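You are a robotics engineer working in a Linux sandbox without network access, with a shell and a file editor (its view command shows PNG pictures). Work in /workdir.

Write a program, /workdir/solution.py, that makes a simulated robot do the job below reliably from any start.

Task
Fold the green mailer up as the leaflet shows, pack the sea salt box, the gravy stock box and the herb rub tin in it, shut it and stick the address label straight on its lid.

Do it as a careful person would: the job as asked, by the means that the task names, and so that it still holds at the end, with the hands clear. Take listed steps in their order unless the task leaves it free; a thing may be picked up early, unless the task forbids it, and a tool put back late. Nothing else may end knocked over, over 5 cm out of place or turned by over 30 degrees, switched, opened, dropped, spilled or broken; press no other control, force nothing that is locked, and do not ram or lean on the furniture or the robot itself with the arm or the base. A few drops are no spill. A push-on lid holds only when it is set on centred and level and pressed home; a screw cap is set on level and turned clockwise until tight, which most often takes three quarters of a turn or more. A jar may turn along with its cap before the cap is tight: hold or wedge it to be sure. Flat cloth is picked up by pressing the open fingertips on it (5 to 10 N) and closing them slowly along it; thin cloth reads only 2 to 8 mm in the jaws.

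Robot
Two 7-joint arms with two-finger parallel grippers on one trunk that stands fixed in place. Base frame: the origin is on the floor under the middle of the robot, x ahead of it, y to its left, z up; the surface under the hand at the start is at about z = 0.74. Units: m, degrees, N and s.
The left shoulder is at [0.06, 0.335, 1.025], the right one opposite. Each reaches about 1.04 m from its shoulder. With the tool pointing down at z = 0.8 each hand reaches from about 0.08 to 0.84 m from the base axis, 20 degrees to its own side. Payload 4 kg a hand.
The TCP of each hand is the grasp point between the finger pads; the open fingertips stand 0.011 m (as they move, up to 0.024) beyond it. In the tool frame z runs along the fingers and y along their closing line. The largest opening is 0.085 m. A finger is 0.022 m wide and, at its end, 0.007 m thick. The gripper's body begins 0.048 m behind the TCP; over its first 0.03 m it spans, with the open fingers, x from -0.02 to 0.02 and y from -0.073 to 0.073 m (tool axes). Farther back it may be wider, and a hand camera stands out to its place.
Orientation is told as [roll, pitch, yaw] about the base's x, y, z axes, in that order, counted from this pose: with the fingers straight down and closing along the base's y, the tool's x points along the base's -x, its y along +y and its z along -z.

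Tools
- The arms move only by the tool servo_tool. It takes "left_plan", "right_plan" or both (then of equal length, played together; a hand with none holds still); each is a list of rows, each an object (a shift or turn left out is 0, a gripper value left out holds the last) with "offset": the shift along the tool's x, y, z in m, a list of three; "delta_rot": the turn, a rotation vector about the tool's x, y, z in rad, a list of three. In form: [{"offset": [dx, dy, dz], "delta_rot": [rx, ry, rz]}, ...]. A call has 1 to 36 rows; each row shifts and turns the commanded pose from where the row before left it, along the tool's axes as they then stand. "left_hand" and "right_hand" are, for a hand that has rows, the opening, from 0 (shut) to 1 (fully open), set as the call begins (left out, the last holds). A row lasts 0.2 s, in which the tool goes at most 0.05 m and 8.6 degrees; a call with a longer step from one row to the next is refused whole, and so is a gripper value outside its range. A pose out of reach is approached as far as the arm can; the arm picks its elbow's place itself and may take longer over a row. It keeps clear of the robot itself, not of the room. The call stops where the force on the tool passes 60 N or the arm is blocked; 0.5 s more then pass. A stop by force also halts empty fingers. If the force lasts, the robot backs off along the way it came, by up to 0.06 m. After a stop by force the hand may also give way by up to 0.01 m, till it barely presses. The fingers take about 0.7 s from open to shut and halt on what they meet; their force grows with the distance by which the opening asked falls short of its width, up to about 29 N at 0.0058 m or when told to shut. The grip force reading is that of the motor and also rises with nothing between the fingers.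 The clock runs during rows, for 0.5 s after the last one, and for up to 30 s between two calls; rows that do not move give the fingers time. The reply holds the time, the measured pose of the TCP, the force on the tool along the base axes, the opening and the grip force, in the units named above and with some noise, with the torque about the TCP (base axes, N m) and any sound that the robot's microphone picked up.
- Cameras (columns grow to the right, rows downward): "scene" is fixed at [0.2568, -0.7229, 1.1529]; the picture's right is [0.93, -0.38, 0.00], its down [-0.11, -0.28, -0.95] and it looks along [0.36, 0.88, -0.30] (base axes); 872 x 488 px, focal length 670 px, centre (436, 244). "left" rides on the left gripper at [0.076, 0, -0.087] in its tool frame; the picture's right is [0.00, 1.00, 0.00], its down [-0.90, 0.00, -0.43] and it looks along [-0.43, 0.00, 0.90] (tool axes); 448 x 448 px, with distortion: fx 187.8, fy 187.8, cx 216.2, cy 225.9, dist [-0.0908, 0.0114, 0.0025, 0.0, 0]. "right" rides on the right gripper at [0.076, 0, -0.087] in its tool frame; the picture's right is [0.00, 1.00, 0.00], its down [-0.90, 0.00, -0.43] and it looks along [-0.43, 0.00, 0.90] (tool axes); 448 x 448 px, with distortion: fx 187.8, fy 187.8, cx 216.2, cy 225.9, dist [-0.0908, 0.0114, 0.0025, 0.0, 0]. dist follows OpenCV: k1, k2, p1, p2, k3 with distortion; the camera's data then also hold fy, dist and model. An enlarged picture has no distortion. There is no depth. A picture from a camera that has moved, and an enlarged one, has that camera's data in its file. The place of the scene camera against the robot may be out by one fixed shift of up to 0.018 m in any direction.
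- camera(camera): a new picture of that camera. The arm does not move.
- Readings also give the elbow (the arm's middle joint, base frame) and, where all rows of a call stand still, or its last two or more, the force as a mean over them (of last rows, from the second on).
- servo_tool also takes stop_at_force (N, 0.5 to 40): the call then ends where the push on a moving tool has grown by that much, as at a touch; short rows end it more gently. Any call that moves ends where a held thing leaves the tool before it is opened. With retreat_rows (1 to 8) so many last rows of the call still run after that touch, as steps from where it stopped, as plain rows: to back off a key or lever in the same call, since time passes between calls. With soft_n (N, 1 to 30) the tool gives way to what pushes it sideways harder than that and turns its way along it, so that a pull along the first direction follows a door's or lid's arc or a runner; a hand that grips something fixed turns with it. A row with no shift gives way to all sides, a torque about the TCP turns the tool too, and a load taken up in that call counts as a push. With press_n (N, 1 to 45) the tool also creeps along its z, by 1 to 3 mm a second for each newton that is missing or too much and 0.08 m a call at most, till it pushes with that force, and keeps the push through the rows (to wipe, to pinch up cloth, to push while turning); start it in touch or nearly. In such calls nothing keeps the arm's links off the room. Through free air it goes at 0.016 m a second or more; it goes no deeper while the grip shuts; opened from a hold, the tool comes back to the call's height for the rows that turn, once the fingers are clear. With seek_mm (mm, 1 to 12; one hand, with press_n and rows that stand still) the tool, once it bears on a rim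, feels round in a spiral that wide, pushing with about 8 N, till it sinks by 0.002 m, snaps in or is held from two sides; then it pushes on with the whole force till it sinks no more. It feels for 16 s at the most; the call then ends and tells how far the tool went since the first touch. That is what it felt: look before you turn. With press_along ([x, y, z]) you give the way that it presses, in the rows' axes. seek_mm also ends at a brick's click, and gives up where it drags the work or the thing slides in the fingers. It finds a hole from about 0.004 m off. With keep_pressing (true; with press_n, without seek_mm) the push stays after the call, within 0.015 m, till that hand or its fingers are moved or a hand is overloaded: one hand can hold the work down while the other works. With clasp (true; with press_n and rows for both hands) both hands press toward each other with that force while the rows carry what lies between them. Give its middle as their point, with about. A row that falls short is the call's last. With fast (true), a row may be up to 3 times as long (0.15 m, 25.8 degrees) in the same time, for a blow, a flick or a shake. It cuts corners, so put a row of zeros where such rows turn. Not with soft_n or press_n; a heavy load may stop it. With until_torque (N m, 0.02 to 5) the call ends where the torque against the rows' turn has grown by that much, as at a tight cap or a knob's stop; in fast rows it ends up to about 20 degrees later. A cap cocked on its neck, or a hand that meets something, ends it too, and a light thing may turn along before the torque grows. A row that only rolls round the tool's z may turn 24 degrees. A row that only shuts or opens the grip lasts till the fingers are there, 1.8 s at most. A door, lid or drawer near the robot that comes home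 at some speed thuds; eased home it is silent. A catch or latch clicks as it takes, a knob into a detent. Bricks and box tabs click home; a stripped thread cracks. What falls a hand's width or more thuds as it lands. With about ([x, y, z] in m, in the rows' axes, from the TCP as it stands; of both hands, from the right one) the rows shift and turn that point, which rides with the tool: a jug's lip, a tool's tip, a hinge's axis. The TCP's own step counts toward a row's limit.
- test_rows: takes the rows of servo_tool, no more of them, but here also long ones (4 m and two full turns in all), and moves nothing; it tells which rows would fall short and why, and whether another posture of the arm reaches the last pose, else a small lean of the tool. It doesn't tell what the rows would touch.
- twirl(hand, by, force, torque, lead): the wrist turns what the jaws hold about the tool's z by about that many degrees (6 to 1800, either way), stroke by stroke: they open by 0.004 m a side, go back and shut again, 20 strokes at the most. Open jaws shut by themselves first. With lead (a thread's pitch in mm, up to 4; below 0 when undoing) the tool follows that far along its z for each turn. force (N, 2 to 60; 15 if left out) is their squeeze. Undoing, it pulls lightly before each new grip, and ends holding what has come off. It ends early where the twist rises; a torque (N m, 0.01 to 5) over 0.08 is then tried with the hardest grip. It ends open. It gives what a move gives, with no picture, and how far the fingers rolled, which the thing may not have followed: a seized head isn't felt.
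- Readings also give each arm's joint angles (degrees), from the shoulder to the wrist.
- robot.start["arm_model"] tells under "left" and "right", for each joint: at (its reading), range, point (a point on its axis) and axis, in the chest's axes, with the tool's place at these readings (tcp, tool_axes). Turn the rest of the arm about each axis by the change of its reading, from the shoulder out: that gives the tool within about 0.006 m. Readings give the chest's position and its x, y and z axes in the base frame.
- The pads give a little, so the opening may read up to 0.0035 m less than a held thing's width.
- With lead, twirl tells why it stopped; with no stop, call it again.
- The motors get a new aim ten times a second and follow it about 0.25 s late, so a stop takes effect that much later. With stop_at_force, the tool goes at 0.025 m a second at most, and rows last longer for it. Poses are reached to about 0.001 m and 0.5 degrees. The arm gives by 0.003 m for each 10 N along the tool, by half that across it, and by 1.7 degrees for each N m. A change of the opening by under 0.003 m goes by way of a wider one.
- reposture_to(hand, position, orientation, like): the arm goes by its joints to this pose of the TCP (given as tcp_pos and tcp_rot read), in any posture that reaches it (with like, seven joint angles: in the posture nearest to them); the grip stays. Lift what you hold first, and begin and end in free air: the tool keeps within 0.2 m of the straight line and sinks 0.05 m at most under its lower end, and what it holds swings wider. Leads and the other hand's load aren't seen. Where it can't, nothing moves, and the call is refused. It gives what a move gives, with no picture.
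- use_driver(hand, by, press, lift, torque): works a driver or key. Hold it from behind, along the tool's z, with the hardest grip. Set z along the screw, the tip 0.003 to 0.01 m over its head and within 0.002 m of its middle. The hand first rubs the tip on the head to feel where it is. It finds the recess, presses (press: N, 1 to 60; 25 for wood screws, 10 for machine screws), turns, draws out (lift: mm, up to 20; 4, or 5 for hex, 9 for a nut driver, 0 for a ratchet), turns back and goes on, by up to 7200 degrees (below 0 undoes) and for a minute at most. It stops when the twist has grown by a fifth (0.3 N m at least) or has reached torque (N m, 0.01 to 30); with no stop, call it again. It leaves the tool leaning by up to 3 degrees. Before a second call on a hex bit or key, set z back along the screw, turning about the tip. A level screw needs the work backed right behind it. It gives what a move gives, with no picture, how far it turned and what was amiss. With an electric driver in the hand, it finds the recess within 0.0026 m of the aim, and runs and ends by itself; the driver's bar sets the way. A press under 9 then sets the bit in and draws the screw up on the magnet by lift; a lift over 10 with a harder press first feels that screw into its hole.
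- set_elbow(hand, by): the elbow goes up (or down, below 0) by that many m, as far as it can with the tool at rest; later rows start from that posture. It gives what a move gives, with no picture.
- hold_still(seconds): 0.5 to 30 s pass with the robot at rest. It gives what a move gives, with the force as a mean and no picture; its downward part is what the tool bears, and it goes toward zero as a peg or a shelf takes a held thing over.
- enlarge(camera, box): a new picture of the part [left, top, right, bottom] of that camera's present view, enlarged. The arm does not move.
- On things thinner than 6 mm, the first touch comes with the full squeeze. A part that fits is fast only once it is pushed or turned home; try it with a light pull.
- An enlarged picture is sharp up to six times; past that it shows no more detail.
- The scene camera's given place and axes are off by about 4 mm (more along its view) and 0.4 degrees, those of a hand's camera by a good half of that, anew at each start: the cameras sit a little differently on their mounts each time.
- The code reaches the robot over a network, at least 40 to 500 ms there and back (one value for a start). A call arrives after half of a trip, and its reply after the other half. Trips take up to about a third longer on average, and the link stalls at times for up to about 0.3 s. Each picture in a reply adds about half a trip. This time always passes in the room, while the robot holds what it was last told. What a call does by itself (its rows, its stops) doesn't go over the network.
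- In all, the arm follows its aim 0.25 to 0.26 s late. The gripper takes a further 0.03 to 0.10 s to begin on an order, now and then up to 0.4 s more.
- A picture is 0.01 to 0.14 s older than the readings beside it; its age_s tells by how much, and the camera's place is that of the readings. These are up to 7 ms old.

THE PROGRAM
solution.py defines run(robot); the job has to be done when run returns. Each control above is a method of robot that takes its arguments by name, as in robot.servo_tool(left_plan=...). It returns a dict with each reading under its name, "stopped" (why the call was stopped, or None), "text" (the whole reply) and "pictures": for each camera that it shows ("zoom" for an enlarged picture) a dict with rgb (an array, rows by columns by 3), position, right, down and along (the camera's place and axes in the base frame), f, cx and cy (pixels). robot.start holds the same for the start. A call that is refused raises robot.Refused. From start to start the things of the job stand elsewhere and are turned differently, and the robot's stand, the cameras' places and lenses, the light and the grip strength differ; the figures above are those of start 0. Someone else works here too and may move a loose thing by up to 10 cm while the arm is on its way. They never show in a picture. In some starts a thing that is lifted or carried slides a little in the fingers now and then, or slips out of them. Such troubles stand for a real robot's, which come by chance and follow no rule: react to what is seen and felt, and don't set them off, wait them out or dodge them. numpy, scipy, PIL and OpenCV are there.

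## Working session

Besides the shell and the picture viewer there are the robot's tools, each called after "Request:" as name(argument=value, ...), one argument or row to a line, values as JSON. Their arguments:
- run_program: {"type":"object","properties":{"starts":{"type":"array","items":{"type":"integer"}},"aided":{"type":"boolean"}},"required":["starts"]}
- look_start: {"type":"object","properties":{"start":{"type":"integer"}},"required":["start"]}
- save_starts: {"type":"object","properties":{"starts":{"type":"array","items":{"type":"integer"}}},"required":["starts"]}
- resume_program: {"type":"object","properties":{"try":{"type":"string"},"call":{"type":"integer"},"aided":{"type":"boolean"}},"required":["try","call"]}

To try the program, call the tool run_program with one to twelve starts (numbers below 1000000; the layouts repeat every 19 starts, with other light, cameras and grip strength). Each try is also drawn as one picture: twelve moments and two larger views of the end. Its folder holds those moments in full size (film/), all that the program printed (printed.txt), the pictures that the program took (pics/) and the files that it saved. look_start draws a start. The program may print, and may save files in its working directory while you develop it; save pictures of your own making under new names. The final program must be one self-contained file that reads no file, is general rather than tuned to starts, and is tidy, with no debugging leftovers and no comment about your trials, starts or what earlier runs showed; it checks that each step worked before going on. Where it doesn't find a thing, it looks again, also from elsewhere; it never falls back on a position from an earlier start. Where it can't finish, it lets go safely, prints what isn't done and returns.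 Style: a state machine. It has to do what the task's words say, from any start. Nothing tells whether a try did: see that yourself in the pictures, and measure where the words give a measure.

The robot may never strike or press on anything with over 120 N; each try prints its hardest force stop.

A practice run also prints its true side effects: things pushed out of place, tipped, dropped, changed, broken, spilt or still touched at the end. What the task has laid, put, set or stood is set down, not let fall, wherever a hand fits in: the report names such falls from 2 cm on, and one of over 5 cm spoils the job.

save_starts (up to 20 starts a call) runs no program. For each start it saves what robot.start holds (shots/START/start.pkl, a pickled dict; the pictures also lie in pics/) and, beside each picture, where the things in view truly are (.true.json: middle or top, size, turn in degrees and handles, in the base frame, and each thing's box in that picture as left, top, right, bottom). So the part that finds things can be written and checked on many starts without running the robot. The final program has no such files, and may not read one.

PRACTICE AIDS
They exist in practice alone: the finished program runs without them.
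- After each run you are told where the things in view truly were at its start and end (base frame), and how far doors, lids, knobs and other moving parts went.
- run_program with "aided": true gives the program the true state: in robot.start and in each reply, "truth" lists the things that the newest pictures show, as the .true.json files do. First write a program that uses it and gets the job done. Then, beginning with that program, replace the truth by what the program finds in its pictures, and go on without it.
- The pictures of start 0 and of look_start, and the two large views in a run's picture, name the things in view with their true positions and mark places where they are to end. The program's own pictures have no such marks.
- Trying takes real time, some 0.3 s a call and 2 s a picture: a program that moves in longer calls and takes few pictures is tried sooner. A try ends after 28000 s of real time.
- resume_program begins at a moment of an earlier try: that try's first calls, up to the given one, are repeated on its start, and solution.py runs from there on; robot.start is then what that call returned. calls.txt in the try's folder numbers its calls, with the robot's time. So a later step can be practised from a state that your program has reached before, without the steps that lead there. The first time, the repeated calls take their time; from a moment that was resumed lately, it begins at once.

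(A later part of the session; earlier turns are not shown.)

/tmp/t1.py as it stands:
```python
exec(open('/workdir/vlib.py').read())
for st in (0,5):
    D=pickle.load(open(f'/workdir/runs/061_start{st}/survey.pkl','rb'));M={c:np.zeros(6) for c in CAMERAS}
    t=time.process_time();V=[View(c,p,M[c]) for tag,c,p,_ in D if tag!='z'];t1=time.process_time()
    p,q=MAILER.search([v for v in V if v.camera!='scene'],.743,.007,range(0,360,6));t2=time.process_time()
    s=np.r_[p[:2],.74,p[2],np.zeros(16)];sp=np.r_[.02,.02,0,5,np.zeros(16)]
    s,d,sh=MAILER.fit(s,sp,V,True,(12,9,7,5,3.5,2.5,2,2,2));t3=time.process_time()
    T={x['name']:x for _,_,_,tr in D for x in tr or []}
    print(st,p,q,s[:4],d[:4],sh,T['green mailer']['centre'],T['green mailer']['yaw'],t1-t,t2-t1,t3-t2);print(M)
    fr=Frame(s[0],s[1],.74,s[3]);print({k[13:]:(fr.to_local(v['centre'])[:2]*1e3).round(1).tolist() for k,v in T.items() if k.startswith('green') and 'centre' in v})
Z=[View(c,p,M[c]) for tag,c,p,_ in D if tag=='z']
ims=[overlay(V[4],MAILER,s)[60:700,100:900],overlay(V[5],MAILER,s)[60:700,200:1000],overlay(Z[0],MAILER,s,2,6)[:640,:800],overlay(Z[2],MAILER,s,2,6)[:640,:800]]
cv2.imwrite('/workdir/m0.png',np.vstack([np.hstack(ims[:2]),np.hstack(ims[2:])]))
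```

```bash
cd /workdir; ls; cat exp.py; wc -l src/*; cat src/j_shut*
```

```text
__pycache__
bak
build.py
dev.py
dry.py
e1.py
e2.py
e3.py
e4.py
e5.py
e6.py
ed.py
exp.py
exp_hold.py
exp_label.py
exp_peel.py
geo0.py
ik.py
jstat.py
jumps.py
last.sh
lay.py
lib.py
m0.png
m1.png
mont.py
ortho.py
pics
runs
shots
solution.py
src
start0
t1.py
t2.py
t3.py
t4.py
t5.py
t6.py
tgoods.py
tloc.py
tr.py
tshots.py
vlib.py
    59 src/a_head.py
   241 src/b_arms.py
    35 src/c_box.py
   330 src/d_sight.py
    56 src/e_things.py
    60 src/e_v_table.py
   163 src/f_watch.py
   291 src/g_move.py
   364 src/h_fold.py
    94 src/i_pack.py
   185 src/j_shut.py
   208 src/k_label.py
   149 src/l_job.py
  2235 total


# ---------------------------------------------------------------------------- shutting

LID_HINGE = vec(0, 0.062, WALL + HINGE_W)
RIM = 0.0765


def ray(angle):
    """A direction across the mailer: 0 is toward the back, 90 up and 180 toward the front."""
    return vec(0, cos(angle), sin(angle))


def on_lid(lid, along, above=0.0):
    """A point of the lid, where that points along the ray `lid`."""
    return LID_HINGE + along * ray(lid) + above * ray(lid - 90)


def on_tuck(lid, tuck, along, above=0.0):
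    """A point of the tuck flap, where that is folded by the angle `tuck`."""
    return on_lid(lid, LID) + along * ray(lid + tuck) + above * ray(lid + tuck - 90)


class Shutter(Packer):
    """Folds the lid's wings and tuck flap and shuts the lid."""

    def lid_angle(self):
        return self.folds["back"] + self.folds["lid"]

    def bear_down(self, hand, force, stiffness):
        """Lower a hand that is on the mailer till it presses with that force; tells how far it went."""
        total = 0
        for _ in range(4):
            missing = force - self.arms.force(hand)[2]
            if missing < 0.25 * force:
                return total
            aim = self.arms.aim(hand)
            drop = min(missing / stiffness, 0.006)
            self.arms.go(hand, *[aim._replace(point=aim.point - vec(0, 0, drop))] * 3)
            total += drop
        raise Trouble("the mailer could not be held down")

    def hold_rim(self, hand, camera, lean):
        """Hold the mailer down by the top of a side wall."""
        arms, side = self.arms, SIDE[hand]
        up = pose_of(self.box.aim((0, 0, 0), camera, (side * lean, 0)))[1][2]
        tip = fingertips(0, *-np.sign(up[:2].round(2)) * (PAD_HALF_WIDTH, PAD_THICKNESS))

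        def at(out, up):
            return self.box.aim((side * (0.0938 + out), -0.03, RIM + up), camera, (side * lean, 0), tip)

        arms.go(hand, at(0.12, 0.04), at(0, 0.008), grip=0.0)
        arms.settle(hand)
        arms.go(hand, at(0, 0.003), *[at(0, -0.003)] * 3, step=0.005)
        self.bear_down(hand, 16, 2200)
        self.note("rim held")

    def leave_rim(self, hand):
        self.arms.shift(hand, vec(0, 0, 0.02), step=0.012)
        self.arms.shift(hand, self.box.axes @ vec(SIDE[hand] * 0.12, 0, 0.03))

    def tuck_hold(self, hand, lid, tuck, out=0.0, sag=0.0):
        """The aim of a level hand that holds the end of the tuck flap."""
        side = SIDE[hand]
        point = on_tuck(lid, tuck, 0.032) + vec(side * (0.062 + out), 0, 0) - sag * ray(lid)
        return self.box.aim(point, 90 - side * (180 - lid - tuck), (side * 90, 0))

    def take_tuck(self, hand, lid, tuck, opening):
        arms = self.arms
        arms.go(hand, self.tuck_hold(hand, lid, tuck, 0.11), self.tuck_hold(hand, lid, tuck, 0.04), grip=opening)
        arms.settle(hand)
        arms.go(hand, self.tuck_hold(hand, lid, tuck), step=0.02)
        arms.stay(hand, 3, grip=0.0)
        self.note("tuck taken")
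        if not 0.001 < arms.opening(hand) < 0.008:
            raise Trouble("the tuck flap is not in the hand")

    def leave_tuck(self, hand):
        self.arms.stay(hand, 2, grip=0.022)
        self.arms.shift(hand, self.box.axes @ vec(SIDE[hand] * 0.12, 0, 0))

    def fold_wing(self, hand, lid):
        """Push a wing round till it nearly lies on the lid."""
        arms, box, side = self.arms, self.box, SIDE[hand]
        outward, inward = vec(side, 0, 0), ray(lid + 90)

        def at(a, radius=0.05):
            normal = sin(a) * outward - cos(a) * inward
            point = on_lid(lid, 0.062) + WING_HINGE * outward + radius * (cos(a) * outward + sin(a) * inward)
            point += (HINGE_W + PAD_HALF_WIDTH * abs(cos(a))) * normal
            return box.aim(point, TO_BACK, (side * 80, np.interp(a, [0, 90, 170], [10, 0, -16])))

        arms.go(hand, at(-15, 0.14), at(-30, 0.06), grip=0.0)
        arms.settle(hand)
        arms.go(hand, *[at(a) for a in sweep(-25, 172, 12)], step=0.012)
        self.note("wing pushed")
        arms.go(hand, *[at(a) for a in sweep(172, 70, 15)], at(70)._replace(point=at(70).point + box.axes @ outward * 0.1), step=0.02)
        self.note("wing folded")

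    def fold_flaps(self):
        arms = self.arms
        if min(self.folds[hand + " wing"] for hand in HANDS) >= 72:
            return
        self.hold_rim("right", TO_FRONT, 25)
        if self.locate() > 0.01:
            raise Trouble("the mailer has moved")
        self.change_posture("left", LEVEL)
        self.take_tuck("left", self.lid_angle(), self.folds["tuck"], 0.075)
        creasing = [self.tuck_hold("left", 90, f, sag=0.002) for f in sweep(self.folds["tuck"], 115, 8)]
        self.expect({"tuck": (55, 5), "lid": (90 - self.folds["back"], 4), "left wing": (87, 6), "right wing": (87, 6)})
        arms.go("left", *creasing)
        self.note("rolled")
        arms.go("left", *[self.tuck_hold("left", 90, f) for f in sweep(115, 55, 8)])
        self.bear_down("left", 9, 1500)
        self.leave_rim("right")
        self.change_posture("right", LEVEL)
        self.note("borne")
        self.fold_wing("right", 90)
        self.take_tuck("right", 90, 55, 0.022)
        self.bear_down("right", 9, 1500)
        self.leave_tuck("left")
        self.note("swapped")
        self.fold_wing("left", 90)
        self.confirm()
        for hand in HANDS:
            self.require(hand + " wing", 72)

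    def astride(self, lid, tuck, clear=0.0):
        """The right hand with one fingertip on the lid and one on the tuck flap, and its opening."""
        back = on_lid(lid, LID - 0.048, HINGE_W + clear)
        front = on_tuck(lid, tuck, np.interp(tuck, [62, 110], [0.036, 0.025]), HINGE_W + clear)
        opening = np.linalg.norm(back - front)
        lean = np.degrees(np.arctan2(front[2] - back[2], back[1] - front[1]))
        return self.box.aim((back + front) / 2, TO_RIGHT, (0, lean), fingertips(opening)), opening

    def shut_lid(self):
        arms, box = self.arms, self.box
        if self.folds["lid"] > 85:
            return
        tuck_held = arms.opening("right") < 0.008 and not self.failures
        if not tuck_held:
            self.change_posture("left", LEVEL)
        self.hold_rim("left", 25, 82)
        start = 90
        if not tuck_held:
            self.locate()
            start = min(self.lid_angle(), 145)
            self.change_posture("right", LEVEL)
            self.take_tuck("right", start, self.folds["tuck"], 0.05)
        self.expect({"lid": (90, 3), "back": (90, 2), "tuck": (88, 2), "left wing": (90, 1), "right wing": (90, 1)})
        arms.go("right", *[self.tuck_hold("right", a, np.interp(a, [90, 145], [55, 65])) for a in sweep(start, 145, 3)], step=0.012)
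        self.note("lid 145")
        arms.go("right", *[self.tuck_hold("right", a, 62) for a in sweep(145, 120, 5)], step=0.02)
        self.leave_tuck("right")
        self.note("let go")
        self.change_posture("right", UPRIGHT)
        aim, opening = self.astride(138, 62, 0.004)

        def nearing(lid, along):
            return aim._replace(point=aim.point + box.axes @ (on_lid(lid, along) - on_lid(138, LID - 0.048)))

        arms.go("right", box.aim((0.15, 0, 0.28), TO_RIGHT), nearing(105, LID + 0.04), grip=opening)
        arms.settle("right")
        arms.go("right", *[nearing(a, np.interp(a, [108, 138], [LID - 0.012, LID - 0.048])) for a in sweep(108, 138, 4)], step=0.012)
        self.note("astride")
        for tuck in (78, 94, 110):
            aim, opening = self.astride(138, tuck)
            arms.go("right", aim, aim, grip=opening)
        self.note("tucked")
        arms.go("right", *[self.astride(a, 110)[0] for a in sweep(138, 165, 2)], step=0.005)
        self.note("lid 165")

        def pressing(lid, lean):
            tip = fingertips(0.075, y=-0.075 / 2)
            return box.aim(on_lid(lid, LID - 0.048, HINGE_W), TO_RIGHT, (0, lean), tip)

        arms.go("right", pressing(165, -15), pressing(165, -5), grip=0.075, step=0.008)
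        self.note("opened")
        arms.go("right", *[pressing(a, 0) for a in sweep(165, 184, 2.5)], *[pressing(184, 0)] * 2, step=0.005)
        self.note("lid 184", ["right"])
        arms.shift("right", vec(0, 0, 0.06), step=0.012)
        arms.shift("right", box.axes @ vec(0.2, 0, 0))
        self.leave_rim("left")
        self.locate()
        self.require("lid", 85)
```

```bash
cd /workdir; ls runs | tail -15; ls runs/082_start262; grep -n -i "shut\|fold the\|fail" runs/082_start262/log.txt | head -40
```

```text
079_start213
080_start213
081_start213
082_start260
082_start261
082_start262
082_start263
082_start264
082_start265
082_start266
082_start267
082_start268
082_start269
082_start270
082_start271
calls.txt
film
film.png
joints.txt
locates.pkl
log.txt
pics
printed.txt
solution.py
state_0.pkl
state_106.pkl
state_131.pkl
state_148.pkl
state_164.pkl
state_18.pkl
state_187.pkl
state_203.pkl
state_241.pkl
state_277.pkl
state_304.pkl
state_32.pkl
state_337.pkl
state_376.pkl
state_405.pkl
state_434.pkl
state_463.pkl
state_48.pkl
state_495.pkl
state_520.pkl
state_64.pkl
state_81.pkl
state_94.pkl
truth.jsonl
31:== fold the right ears in #94 t189 real285
35:== fold the left ears in #106 t215 real336
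123:== fold the lid's flaps #304 t590 real993
136:== shut the lid #337 t665 real1153
149:== shut the lid #376 t760 real1295
156:== shut the lid #405 t828 real1374
163:== shut the lid #434 t901 real1460
170:== shut the lid #463 t972 real1547
178:== shut the lid #495 t1046 real1668
185:== shut the lid #520 t1103 real1750
```

```bash
cd /workdir; sed -n 95,160p runs/082_start262/log.txt | cut -c1-260; cat t1.py
```

```text
   behind #233 l[24,7,13] F[-1,1,0] o0
   pushed #234 l[-25,9,14] F[0,0,0] o0
  loc #240 s0.74 n1 e[1,2],-0.2 moved[2,-2]
   area 41 #240
  saw sea s #240 ('[472,112,743]', 0, 'box', '[-61,9]') ('e', '[4,2]', np.float64(-1.0)) False
== pack the herb rub tin #241 t490 real878
  saw herb  #246 ('[770,377,740]', 0, 'box', '[-322,310]') ('e', '[2,1]', np.float64(-69.0)) False
  saw herb  #250 ('[770,377,740]', 0, 'box', '[-322,311]') ('e', '[2,1]', np.float64(-69.0)) False
   gripped #253 l[-322,310,8] F[1,0,0] o52
  loc #258 s0.64 n1 e[1,0],-0.1 moved[2,-1]
   down #260 l[20,22,11] F[-1,0,5] o52
  loc #267 s0.72 n1 e[1,2],-0.3 moved[1,-1]
   area 29 #267
  saw herb  #267 ('[488,32,743]', 0, 'box', '[20,24]') ('e', '[4,1]', np.float64(-85.0)) False
   behind #269 l[-19,24,12] F[0,-1,0] o0
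   pushed #270 l[19,24,12] F[0,0,1] o0
  loc #276 s0.74 n1 e[1,2],-0.2 moved[2,-1]
   area 30 #276
  saw herb  #276 ('[489,-4,743]', 0, 'box', '[55,25]') ('e', '[3,0]', np.float64(-85.0)) False
== pack the gravy stock box #277 t550 real943
  saw gravy #282 ('[615,319,740]', 21, 'box', '[-265,155]') ('e', '[0,0]', np.float64(-0.3)) False
  saw gravy #286 ('[615,319,740]', 21, 'box', '[-265,155]') ('e', '[0,0]', np.float64(-0.1)) False
   gripped #289 l[-271,170,8] F[1,0,0] o40
  loc #294 s0.64 n1 e[1,0],-0.2 moved[2,-1]
   down #296 l[-1,-11,11] F[0,0,2] o40
  loc #303 s0.72 n1 e[1,2],-0.2 moved[1,-1]
   area 32 #303
  saw gravy #303 ('[470,53,743]', 1, 'box', '[-2,7]') ('e', '[2,1]', np.float64(-0.4)) False
== fold the lid's flaps #304 t590 real993
   rim held #307 l[-283,-32,133] F[0,0,-1] o85 r[87,-30,75] F[1,-3,12] o0
  loc #310 s0.61 n1 e[1,0],0.1 moved[2,-1]
   tuck taken #315 l[-62,74,221] F[1,0,-1] o3 r[85,-29,75] F[0,-2,12] o0
   rolled #316 l[-62,33,176] F[-1,-1,0] o4 r[85,-29,75] F[0,-2,13] o0
   borne #322 l[-62,36,208] F[-2,1,7] o3 r[200,30,310] F[0,1,0] o0
   wing pushed #324 l[-62,36,208] F[0,0,6] o3 r[40,42,139] F[1,-1,-1] o0
   wing folded #325 l[-62,36,208] F[-1,0,6] o3 r[208,16,137] F[0,0,0] o0
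   tuck taken #328 l[-62,36,208] F[0,1,6] o3 r[62,36,208] F[-1,1,1] o3
   swapped #331 l[-183,36,203] F[0,0,0] o22 r[62,37,207] F[2,1,11] o3
   wing pushed #333 l[-39,42,136] F[-1,-1,0] o0 r[62,37,207] F[3,1,10] o3
   wing folded #334 l[-210,17,135] F[0,0,0] o0 r[61,37,207] F[2,0,9] o3
  loc #337 s0.66 n1 e[-1,0],0.3 moved[1,-2] L-2/-2 T52/59 lw91/90 rw89/90
== shut the lid #337 t665 real1153
   rim held #340 l[-92,-31,87] F[0,3,14] o0 r[61,38,207] F[3,1,10] o3
   lid 145 #341 l[-92,-31,87] F[0,3,13] o0 r[61,-63,128] F[2,-4,5] o3
   let go #344 l[-92,-31,87] F[-1,1,14] o0 r[181,-27,174] F[-1,0,0] o22
   astride #348 l[-92,-32,87] F[-1,2,14] o0 r[0,-21,135] F[0,0,3] o79
   tucked #351 l[-92,-32,87] F[0,2,13] o0 r[0,-11,127] F[-1,-2,4] o47
   lid 165 #352 l[-92,-32,87] F[-1,2,14] o0 r[0,-27,89] F[-1,-4,3] o47
   opened #353 l[-92,-32,87] F[-1,1,14] o0 r[0,-40,92] F[1,2,1] o75
   lid 184 #354 r[-1,-36,82] F[2,7,15] o78
  loc #361 s0.67 n1 e[2,1],-0.6 moved[0,-2] B92/91 L77/78 T92/99 lw90/89 rw90/89
TROUBLE the crease of the lid stands at 77 degrees
   at #362 l[-212,-33,131] F[-2,0,0] o0 [-57,68,-32,104,-37,70,125] r[203,-40,134] F[-1,0,0] o75 [46,26,28,109,-15,50,-99] box[1,-2,1] y1 t0 B~91 F=89 L=78 T=99 lbe~90 lfe~90 rbe~90 rfe~90 lo=90 lt=81 li~98 ro=90 rt=85 ri~94 lw=89 rw=89
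  loc #376 s0.58 n8 e[2,1],-0.2 moved[1,-2] T94/99
== shut the lid #376 t760 real1295
   rim held #381 l[-91,-32,87] F[0,1,13] o0 r[278,-23,164] F[1,0,0] o85
  loc #384 s0.62 n1 e[1,1],-0.1 moved[1,-2]
   tuck taken #389 l[-95,-31,87] F[-8,-2,13] o0 r[67,-45,111] F[9,0,2] o24
TROUBLE the tuck flap is not in the hand
   at #390 l[-95,-31,87] F[-8,-2,13] o0 [-49,78,-39,111,-43,51,132] r[67,-45,111] F[9,0,2] o24 [-32,81,-37,116,-69,50,150] box[4,-17,7] y-9 t4 B=91 F=89 L=77 T=100 lbe~90 lfe~90 rbe~90 rfe~90 lo=90 lt=82 li=98 ro=90 rt=85 ri=94 lw=89 rw=90
  loc #405 s0.65 n1 e[1,1],-0.1 moved[2,-13] T94/101
== shut the lid #405 t828 real1374
   rim held #410 l[-92,-31,87] F[-1,1,13] o0 r[278,26,151] F[-1,0,0] o39
  loc #413 s0.68 n1 e[0,1],0.0 moved[1,-1] T96/101
   tuck taken #418 l[-92,-30,87] F[0,2,13] o0 r[63,-49,113] F[0,0,0] o26
TROUBLE the tuck flap is not in the hand
from vlib import *
run='runs/076_start62'
last=None
for l in open(run+'/truth.jsonl'):
    n,tag,t=json.loads(l)
    for x in t:
        if x['name'].startswith('gravy'):
            k=(x['centre'],x['yaw'],x['tilt'])
            if k!=last: print(n,k);last=k
```

```bash
cd /workdir; cat src/i_pack.py src/e_things.py src/c_box.py
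```

```text
# ---------------------------------------------------------------------------- packing

FINGER_BACK = 0.0105        # from the middle of the shut fingers to where they push a good


class Packer(Folder):
    """Sets the goods side by side on the mailer's floor."""

    def over_box(self, point, lean=(0, 0), tip=None, turned=0):
        """An aim of the left hand with its camera to the front, the wrist turned the long way round."""
        aim = self.box.aim(point, TO_FRONT, lean, tip)
        return aim._replace(yaw=aim.yaw - 360 + turned)

    def beside_box(self, lean=0, tip=None):
        return self.over_box((-0.28, -0.03, 0.12), (0, -lean), tip, 90)

    def put_in(self, good, lean):
        """Set the good that the hand holds down near the middle of the floor."""
        arms, tip = self.arms, fingertips(good.width)
        u, v = good.place

        def at(w, v=v):
            return self.over_box((u, v - good.hold_at, w + CARD), (0, -lean), tip)

        arms.go("left", self.beside_box(lean, tip), blend(self.beside_box(lean, tip), at(0.115, -0.02), 0.3))
        self.confirm()
        arms.go("left", at(0.115, -0.02), at(0.083, 0), at(0.045))
        self.set_down(good, at)
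        arms.go("left", at(0.068, 0), at(0.115, -0.02))

    def push_aside(self, good, place):
        """Slide a good over the floor to its side of the mailer, with the back of the shut fingers."""
        arms, side = self.arms, np.sign(good.push_to)
        u, v, _ = self.box.to_local(place.origin)
        gap = 0.003 if good.length == good.width else 0.008

        def behind(u, w, gap=gap):
            return self.over_box((u - side * (good.width / 2 + FINGER_BACK + gap), v, w), (0, -good.lean))

        arms.go("left", behind(u, 0.08), behind(u, 0.035), grip=0.0)
        arms.settle("left")
        arms.go("left", behind(u, 0.013), step=0.004, stop_at_force=8)
        self.note("behind", ["left"])
        if arms.tip("left")[2] < self.z + good.height + 0.002:
            arms.go("left", behind(u, 0.013), behind(good.push_to, 0.013, 0), step=0.005)
            self.note("pushed", ["left"])
        arms.shift("left", self.box.axes @ vec(-side * 0.004, 0, 0.02))
        arms.go("left", self.over_box((0, 0, 0.07), (0, -good.lean)))

    def look_inside(self, good):
        """Look into the mailer from above; tells whether a good is in it and, if it lies on the floor, where."""
        self.arms.go("left", *[self.over_box((0, -0.02, 0.12))] * 2, grip=FULL_OPENING)
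        views = self.look()
        self.locate(views)
        chart = self.table.chart
        floor = chart.paint([MAILER.outlines(self.mailer_state())[0]])
        shown = floor * (chart.votes(views[:1], good.shape.colour, self.z + CARD + good.height) > 0)
        area = cv2.morphologyEx(shown, cv2.MORPH_OPEN, np.ones((3, 3))).sum() * chart.cell ** 2
        place = self.find_good(good, views[:1], floor, self.z + CARD)
        self.note(f"area {area * 1e4:.0f}", [])
        self.seen(good, place)
        return area > 0.6 * good.width * good.height, place

    def fetch(self, good):
        """Take a good from the table so that it can be set down in the mailer; tells the wrist's lean."""
        if self.failures:
            self.arms.go("left", self.beside_box())
        grasp = self.pick(good, self.packing_leans(good))
        if not grasp:
            self.park(good, self.box.to_base(FINGER_ROOM))
            grasp = self.pick(good, self.packing_leans(good))
        if not grasp:
            raise Trouble(f"the {good.name} cannot be taken so that it goes in")
        return grasp.lean

    def pack(self, good):
        for hand in HANDS:
            if abs(self.box.to_local(self.arms.tip(hand))[0]) < 0.2:
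                self.withdraw(hand)
        self.arms.go("left", self.beside_box())
        inside, place = self.look_inside(good) if self.failures else (False, None)
        if not inside:
            self.put_in(good, self.fetch(good))
            inside, place = self.look_inside(good)
        for _ in range(3 if good.push_to else 0):
            if place and 0 < self.box.to_local(place.origin)[0] / good.push_to < 0.93:
                self.push_aside(good, place)
                inside, place = self.look_inside(good)
        if not inside:
            raise Trouble(f"the {good.name} is not in the mailer")
        self.arms.go("left", self.beside_box())
        del self.places[good.name]
# ---------------------------------------------------------------------------- the things

def mailer_shape():
    """The blank's panels, each with its parent, a point of its crease and the way it lies from there."""
    side_top = HALF_LENGTH + WALL
    inner, rim = side_top + WALL_TOP, HALF_WIDTH + WALL
    end, tuck = inner + INNER_WALL, rim + LID
    ear = [(EAR_HINGE, 0.0625), (0.1502, 0.064), (0.1502, 0.1145), (0.124, 0.1285), (EAR_HINGE, 0.13)]
    wing = [(WING_HINGE, 0.134), (0.11, 0.141), (0.131, 0.158), (0.1513, 0.184), (0.1513, 0.218), (WING_HINGE, 0.241)]
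    flap = [(0.0827, tuck), (0.0827, 0.294), (0.077, 0.308), (0.063, 0.314)]
    panels = {"front": ("floor", (0, -HALF_WIDTH), (0, -1), rectangle(-EAR_HINGE, EAR_HINGE, -rim, -HALF_WIDTH)),
              "back": ("floor", (0, HALF_WIDTH), (0, 1), rectangle(-EAR_HINGE, EAR_HINGE, HALF_WIDTH, rim)),
              "lid": ("back", (0, rim), (0, 1), rectangle(-WING_HINGE, WING_HINGE, rim, tuck)),
              "tuck": ("lid", (0, tuck), (0, 1), flap + [(-u, v) for u, v in flap[::-1]])}
    for hand, side in SIDE.items():
        inner_wall = [(inner, -0.0563), (end, -0.0533), (end, 0.0533), (inner, 0.0563)]
        for name, parent, crease, outline in (
                ("front ear", "front", EAR_HINGE, [(u, -v) for u, v in ear]),
                ("back ear", "back", EAR_HINGE, ear),
                ("wing", "lid", WING_HINGE, wing),
                ("wall", "floor", HALF_LENGTH, rectangle(HALF_LENGTH, side_top, -0.0604, 0.0604)),
                ("top", hand + " wall", side_top, rectangle(side_top, inner, -0.0563, 0.0563)),
                ("inner", hand + " top", inner, inner_wall)):
            panels[f"{hand} {name}"] = parent, (side * crease, 0), (side, 0), [(side * u, v) for u, v in outline]
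    names = ["floor", *panels]
    outlines = [rectangle(-HALF_LENGTH, HALF_LENGTH, -HALF_WIDTH, HALF_WIDTH)] + [panel[3] for panel in panels.values()]
    faces = [(part, [(u, v, HINGE_W) for u, v in outline]) for part, outline in enumerate(outlines)]
    hinges = [(names.index(parent), vec(*point, HINGE_W), np.cross(vec(*way, 0), vec(0, 0, 1))) for parent, point, way, _ in panels.values()]
    return Shape(GREEN, faces, hinges, CARD), list(panels)


MAILER, CREASES = mailer_shape()


def block(colour, length, width, height):
    return prism(colour, rectangle(-length / 2, length / 2, -width / 2, width / 2), height)


def tin(colour, width, height):
    return prism(colour, [(cos(a) * width / 2, sin(a) * width / 2) for a in range(0, 360, 20)], height)


# `place` is where it is set down in the mailer, `push_to` the u to which it is then slid, `hold_at`
# how far in front of its middle the fingers take it and `lean` how far the wrist leans forward.
Good = namedtuple("Good", "name shape length width height place push_to hold_at lean")
GOODS = (Good("sea salt box", block(BLUE, 0.070, 0.046, 0.018), 0.070, 0.046, 0.018, (-0.016, 0.004), -0.057, 0.0, 0),
         Good("herb rub tin", tin(YELLOW, 0.052, 0.018), 0.052, 0.052, 0.018, (0.019, 0.022), 0.055, 0.0, 11),
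         Good("gravy stock box", block(RED, 0.075, 0.040, 0.017), 0.075, 0.040, 0.017, (0.0, 0.003), None, 0.015, 0))

LABEL_HALF = 0.046
# The label's state ends with how far its right side and its front are raised.
LABEL = Shape(WHITE, [(2, [(u, v, 0) for u, v in rectangle(-LABEL_HALF, LABEL_HALF, -LABEL_HALF, LABEL_HALF)])],
              [(0, vec(0, 0, 0), vec(0, -1, 0)), (1, vec(0, 0, 0), vec(-1, 0, 0))])
FEEDER_HEIGHT = 0.0755
FEEDER_TOP = np.array([(u, v, 0) for u, v in rectangle(-0.06, 0.06, -0.022, 0.096)])
DARK_RIM = np.minimum(FEEDER_TOP, 0.06)
# ---------------------------------------------------------------------------- the mailer

CARD = 0.003
HINGE_W = CARD / 2
HALF_LENGTH = 0.0983        # to the creases of the side walls
HALF_WIDTH = 0.059          # to the creases of the front and back walls
WALL = 0.073
EAR_HINGE, EAR = 0.095, 0.056
WALL_TOP, INNER_WALL, TAB = 0.0068, 0.072, 0.003
LID, TUCK = 0.115, 0.066
WING_HINGE, WING = 0.087, 0.066


class Frame:
    """A place on the table with a turn about the vertical."""

    def __init__(self, x, y, z, yaw):
        self.origin, self.yaw, self.axes = vec(x, y, z), yaw, turn_z(yaw)

    def to_base(self, point):
        return self.origin + np.asarray(point, float) @ self.axes.T

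    def to_local(self, point):
        return (np.asarray(point, float) - self.origin) @ self.axes

    def aim(self, point, camera, lean=(0, 0), tip=None):
        """An aim in this frame; `camera` is the direction in which the hand's camera stands out."""
        return Aim(self.to_base(point), wrist_yaw(self.yaw + camera + 180), self.axes[:2, :2] @ vec(*lean),
                   fingertips() if tip is None else tip)


TO_RIGHT, TO_BACK, TO_LEFT, TO_FRONT = 0, 90, 180, 270
OUTWARD = {"left": TO_LEFT, "right": TO_RIGHT}
```

```bash
cd /workdir; head -c 2500 runs/082_start262/truth.jsonl; echo; cat dev.py | head -120
```

```text
[0, "", [{"name": "green mailer", "centre": [0.491, 0.055, 0.741], "size": [0.196, 0.118, 0.003], "yaw": -78.0, "tilt": 0, "foot_top_z": [0.74, 0.743]}, {"name": "sea salt box", "centre": [0.466, 0.453, 0.749], "size": [0.07, 0.046, 0.018], "yaw": 35.0, "tilt": 0, "foot_top_z": [0.74, 0.758]}, {"name": "green mailer inside", "top": [0.495, 0.056, 0.743], "size": [0.152, 0.091], "yaw": -78.0}, {"name": "gravy stock box", "centre": [0.615, 0.319, 0.748], "size": [0.075, 0.04, 0.017], "yaw": -159.0, "tilt": 0, "foot_top_z": [0.74, 0.757]}, {"name": "herb rub tin", "centre": [0.768, 0.376, 0.749], "size": [0.052, 0.052, 0.018], "yaw": -111.0, "tilt": 0, "foot_top_z": [0.74, 0.758]}, {"name": "address label", "centre": [0.647, -0.315, 0.815], "size": [0.092, 0.092, 0.0], "yaw": -107.0, "tilt": 0, "foot_top_z": [0.814, 0.816]}, {"name": "green mailer front wall", "centre": [0.398, 0.036, 0.741], "moves": "turns", "axis": [-0.2, 0.98, 0.0], "pivot": [0.433, 0.043, 0.741], "now": -0.0, "shut_open": [90.0, 0.0]}, {"name": "green mailer right front ear", "centre": [0.423, -0.083, 0.741], "handles": [[0.431, -0.102, 0.741]], "moves": "turns", "axis": [-0.98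, -0.2, 0.0], "pivot": [0.416, -0.057, 0.741], "now": -0.0, "shut_open": [90.0, 0.0]}, {"name": "green mailer left inner wall", "centre": [0.448, 0.265, 0.741], "handles": [[0.442, 0.292, 0.741]], "moves": "turns", "axis": [0.98, 0.2, 0.0], "pivot": [0.455, 0.229, 0.741], "now": 0.0, "shut_open": [90.0, 0.0]}, {"name": "green mailer right outer wall", "centre": [0.518, -0.077, 0.741], "moves": "turns", "axis": [-0.98, -0.2, 0.0], "pivot": [0.511, -0.041, 0.741], "now": -0.0, "shut_open": [90.0, 0.0]}, {"name": "green mailer left wall top", "centre": [0.456, 0.226, 0.741], "moves": "turns", "axis": [0.98, 0.2, 0.0], "pivot": [0.457, 0.223, 0.741], "now": 0.0, "shut_open": [90.0, 0.0]}, {"name": "green mailer left front ear", "centre": [0.374, 0.155, 0.741], "handles": [[0.374, 0.176, 0.741]], "moves": "turns", "axis": [0.98, 0.2, 0.0], "pivot": [0.378, 0.128, 0.741], "now": -0.0, "shut_open": [90.0, 0.0]}, {"name": "green mailer right wall top", "centre": [0.526, -0.116, 0.741], "moves": "turns", "axis": [-0.98, -0.2, 0.0], "pivot": [0.526, -0.113, 0.741], "now": 0.0, "shut_open": [90.0, 0.0]}, {"name": "green mailer left outer wall", "centre": [0.464, 0.187, 0.741], "moves": "turns", "axis": [0.98, 0.2, 0.0], "pivot": [0.471, 0.151, 0.741], "now": -0.0, "shut_open": [90.0, 0.0]}, {"name": "green mailer right inner 
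# ---- dev shim
import builtins,time,json,pickle,sys,types
T0=time.time();_st=open('locates.pkl','wb')
_m=sys.modules['devpick']=types.ModuleType('devpick')
for _c in (Frame,Table,Chart): _c.__module__='devpick';setattr(_m,_c.__name__,_c)
np.set_printoptions(precision=4,suppress=True,linewidth=220)
_jt=open('joints.txt','w');_log=open('log.txt','w');_tr=open('truth.jsonl','w')
def log(*a): builtins.print(*a,file=_log,flush=True)
SHORT={'back wall':'B','front wall':'F','lid':'L','tuck flap':'T','left back ear':'lbe','left front ear':'lfe','right back ear':'rbe','right front ear':'rfe','left outer wall':'lo','left wall top':'lt','left inner wall':'li','right outer wall':'ro','right wall top':'rt','right inner wall':'ri','left lid wing':'lw','right lid wing':'rw'}
LOOK=False;HIDE=();STOP=None;RESUME=None;CHEAT=False
class Spy:
    def __init__(s,robot): s.r=robot;s.start=robot.start;s.Refused=robot.Refused;s.T={};s.fresh=set();s.n=0;s.tag='';s.see(robot.start);s.sc=(robot.start.get('pictures') or {}).get('scene')
    def see(s,r):
        if r.get('truth'): s.fresh=set();_tr.write(json.dumps([s.n,s.tag,r['truth']],default=lambda a:np.asarray(a).tolist())+'\n');_tr.flush()
        for t in r.get('truth') or []:
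            n=t['name'].replace('green mailer ','');s.T[n]=t;s.fresh.add(n)
    def __getattr__(s,name):
        def f(**kw):
            r=getattr(s.r,name)(**kw);s.n+=1;s.see(r)
            if name not in('camera','enlarge'): builtins.print(s.n,name[:5],*[str(np.round(r[h+'_joint angles']).astype(int).tolist()).replace(' ','')+f" {r[h+'_elbow'][2]:.2f}" for h in HANDS],s.tag,file=_jt,flush=True)
            if name not in('camera','enlarge'):
                extra=[l for l in r['text'].split('\n') if not l.startswith(('clock','left_','right_','chest','left joints allow','right joints allow','truth')) and 'as much as was asked' not in l]
                if extra: log('   >>',s.n,' | '.join(extra)[:260])
            return r
        return f
TRUE={'back':'back wall','front':'front wall','tuck':'tuck flap','lid':'lid'}
for h in HANDS: TRUE.update({h+' wall':h+' outer wall',h+' top':h+' wall top',h+' inner':h+' inner wall',h+' wing':h+' lid wing',h+' front ear':h+' front ear',h+' back ear':h+' back ear'})
def mm(x): return str((np.asarray(x)*1e3).round().astype(int).tolist()).replace(' ','')
class Stop(Exception): pass
class Dev(Job):
    def look(s,cameras=CAMERAS,at=None):
        sp=s.robot;got=set();out=[]
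        for c in cameras: out+=Job.look(s,(c,),at);got|=sp.fresh
        sp.fresh=got;return out
    def dump(s,tag):
        pickle.dump(dict(tag=tag,n=s.robot.n,reading={k:v for k,v in s.arms.reading.items() if k.startswith(HANDS)},**{k:v for k,v in s.__dict__.items() if k not in('robot','arms','states','table')}),_st);_st.flush()
    def locate(s,views=None):
        views=views or s.look();s.dump('locate');return Job.locate(s,views)
    def checked(s,state,doubt,share,tries):
        sp=s.robot;m=sp.T.get('green mailer');o=f"  loc #{sp.n} s{share:.2f} n{tries}"
        if not m: log(o,mm(state[:2]),f'{state[3]:.1f}',*[f"{SHORT[TRUE[c]]}{a:.0f}" for c,a in zip(CREASES,state[4:]) if abs(a)>1.5]);return state,doubt,share
        e=state[:2]-m['centre'][:2];ey=wrap(state[3]-m['yaw']);bad=np.linalg.norm(e)>.004 or abs(ey)>2 or share<.5
        o+=f" e{mm(e)},{ey:.1f}{'' if 'green mailer' in sp.fresh else '~'} moved{mm(s.box.to_local(m['centre'])[:2])}"
        for k,c in enumerate(CREASES):
            t=sp.T.get(TRUE[c]);f=TRUE[c] in sp.fresh
            if t and f and (abs(t['now']-state[4+k])>5 or c in s.unfolded): o+=f" {SHORT[TRUE[c]]}{state[4+k]:.0f}/{t['now']:.0f}"
            elif c in s.unfolded: o+=f" {SHORT[TRUE[c]]}{state[4+k]:.0f}/?"
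            if t and f and abs(t['now']-state[4+k])>10: o+='!'
        if bad and CHEAT and 'green mailer' in sp.fresh: state[:2]=m['centre'][:2];state[3]=m['yaw'];share=1;o+=' FALLBACK'
        log(o+' BAD'*bool(bad));return state,doubt,share
    def seen(s,g,f):
        sp=s.robot;n='address label' if g is LABEL else g.name;t=sp.T.get(n)
        log(f"  saw {n[:5]} #{sp.n}",f and (mm(f.origin),round(f.yaw),'box',mm(s.box.to_local(f.origin)[:2])),t and f and ('e',mm(f.origin[:2]-t['centre'][:2]),round(wrap(f.yaw-t['yaw'],180),1)),t and not f and (t['centre'],n in sp.fresh))
    def hanging(s,state,share,place):
        sp=s.robot;t=sp.T.get('address label');s.dump('hanging')
        log('  hanging',sp.n,mm(place.to_local(state[:3])),(state[3:]-(place.yaw,0,0)).round(1),f's{share:.2f}',t and (mm(place.to_local(t['centre'])),round(t['yaw']-place.yaw),t['tilt']))
    def final(s,state,share,place):
        t=s.robot.T.get('address label');log('  final label',mm(place.to_local(state[:3])),f'{state[3]-place.yaw:.1f} s{share:.2f}',t and (mm(place.to_local(t['centre'])),round(t['yaw']-place.yaw),t['tilt'],mm(vec(*t['foot_top_z'])-place.origin[2])))
    def planned(s,goal,route): log(f'  plan z{s.z:.4f} at',mm(s.box.origin[:2]),round(s.box.yaw,1),'goal',mm(goal.origin[:2]),len(route))
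    skip=()
    def entering(s,state):
        if state in s.skip: return
        s.robot.tag=state;log(f"== {state} #{s.robot.n} t{s.arms.reading['clock']:.0f} real{time.time()-T0:.0f}")
        pickle.dump({k:v for k,v in s.__dict__.items() if k not in('robot','arms','states')}|{'commanded':s.arms.commanded,'yaws':s.arms.yaws,'clicks':s.arms.clicks},open(f'state_{s.robot.n}.pkl','wb'))
        if state==STOP: raise Stop
    def resume(s,run,n,state):
        d=pickle.load(open(f'/workdir/runs/{run}/state_{n}.pkl','rb'));s.arms.commanded=d.pop('commanded');s.arms.yaws=d.pop('yaws',s.arms.yaws);s.arms.clicks=d.pop('clicks',0);s.__dict__.update(d);s.robot.n=n;s.failures=0
        names=list(s.states);s.first=state=[x for x in names if x.startswith(state)][0]
        for x in names[:names.index(state)]: s.states[x]=lambda:None
        s.skip=names[:names.index(state)]
    def failed(s,t):
        log('TROUBLE',t)
        if s.box: s.note('at',joints=True,look=True);s.snap()
    def note(s,tag,hands=HANDS,joints=False,look=False):
        sp=s.robot;look=look or LOOK
        if look: sp.camera(camera='scene')
        m=sp.T.get('green mailer');out=[f"   {tag} #{sp.n}"]
        for h in hands:
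            out.append(f"{h[0]}{mm(s.box.to_local(s.arms.tip(h)))} F{(s.arms.force(h)@s.box.axes).round().astype(int).tolist()} o{s.arms.opening(h)*1e3:.0f}".replace(', ',','))
            if joints: out.append(str(np.round(s.arms.reading[h+'_joint angles']).astype(int).tolist()).replace(' ',''))
        if m and look:
            out.append(f"box{mm(s.box.to_local(m['centre']))} y{m['yaw']-s.box.yaw:.0f} t{m['tilt']}")
            out.append(' '.join(f"{v}{'=' if k in sp.fresh else '~'}{sp.T[k]['now']:.0f}" for k,v in SHORT.items() if k in sp.T and v not in HIDE and abs(sp.T[k]['now'])>1.5))
        log(*out)
    def snap(s,P=(0,0,.06),size=.25):
        sp=s.robot
        if sp.sc is None: sp.sc=sp.camera(camera='scene')['pictures']['scene']
        c=sp.sc;d=s.box.to_base(P)-c['position'];z=d@c['along'];u=c['f']*(d@c['right'])/z+c['cx'];v=c['f']*(d@c['down'])/z+c['cy'];w=size*c['f']/z;h=w*488/872
        sp.enlarge(camera='scene',box=[int(max(0,u-w)),int(max(0,v-h)),int(min(872,u+w)),int(min(488,v+h))])
def run(robot):
    if RESUME: robot.start.setdefault('pictures',{});robot.start['pictures']=robot.start['pictures'] or {};[robot.start['pictures'].setdefault(c,robot.camera(camera=c)['pictures'][c]) for c in CAMERAS]
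    j=Dev(Spy(robot))
    if RESUME: j.resume(*RESUME)
    try: j.run()
    except Stop: log('stopped')
```

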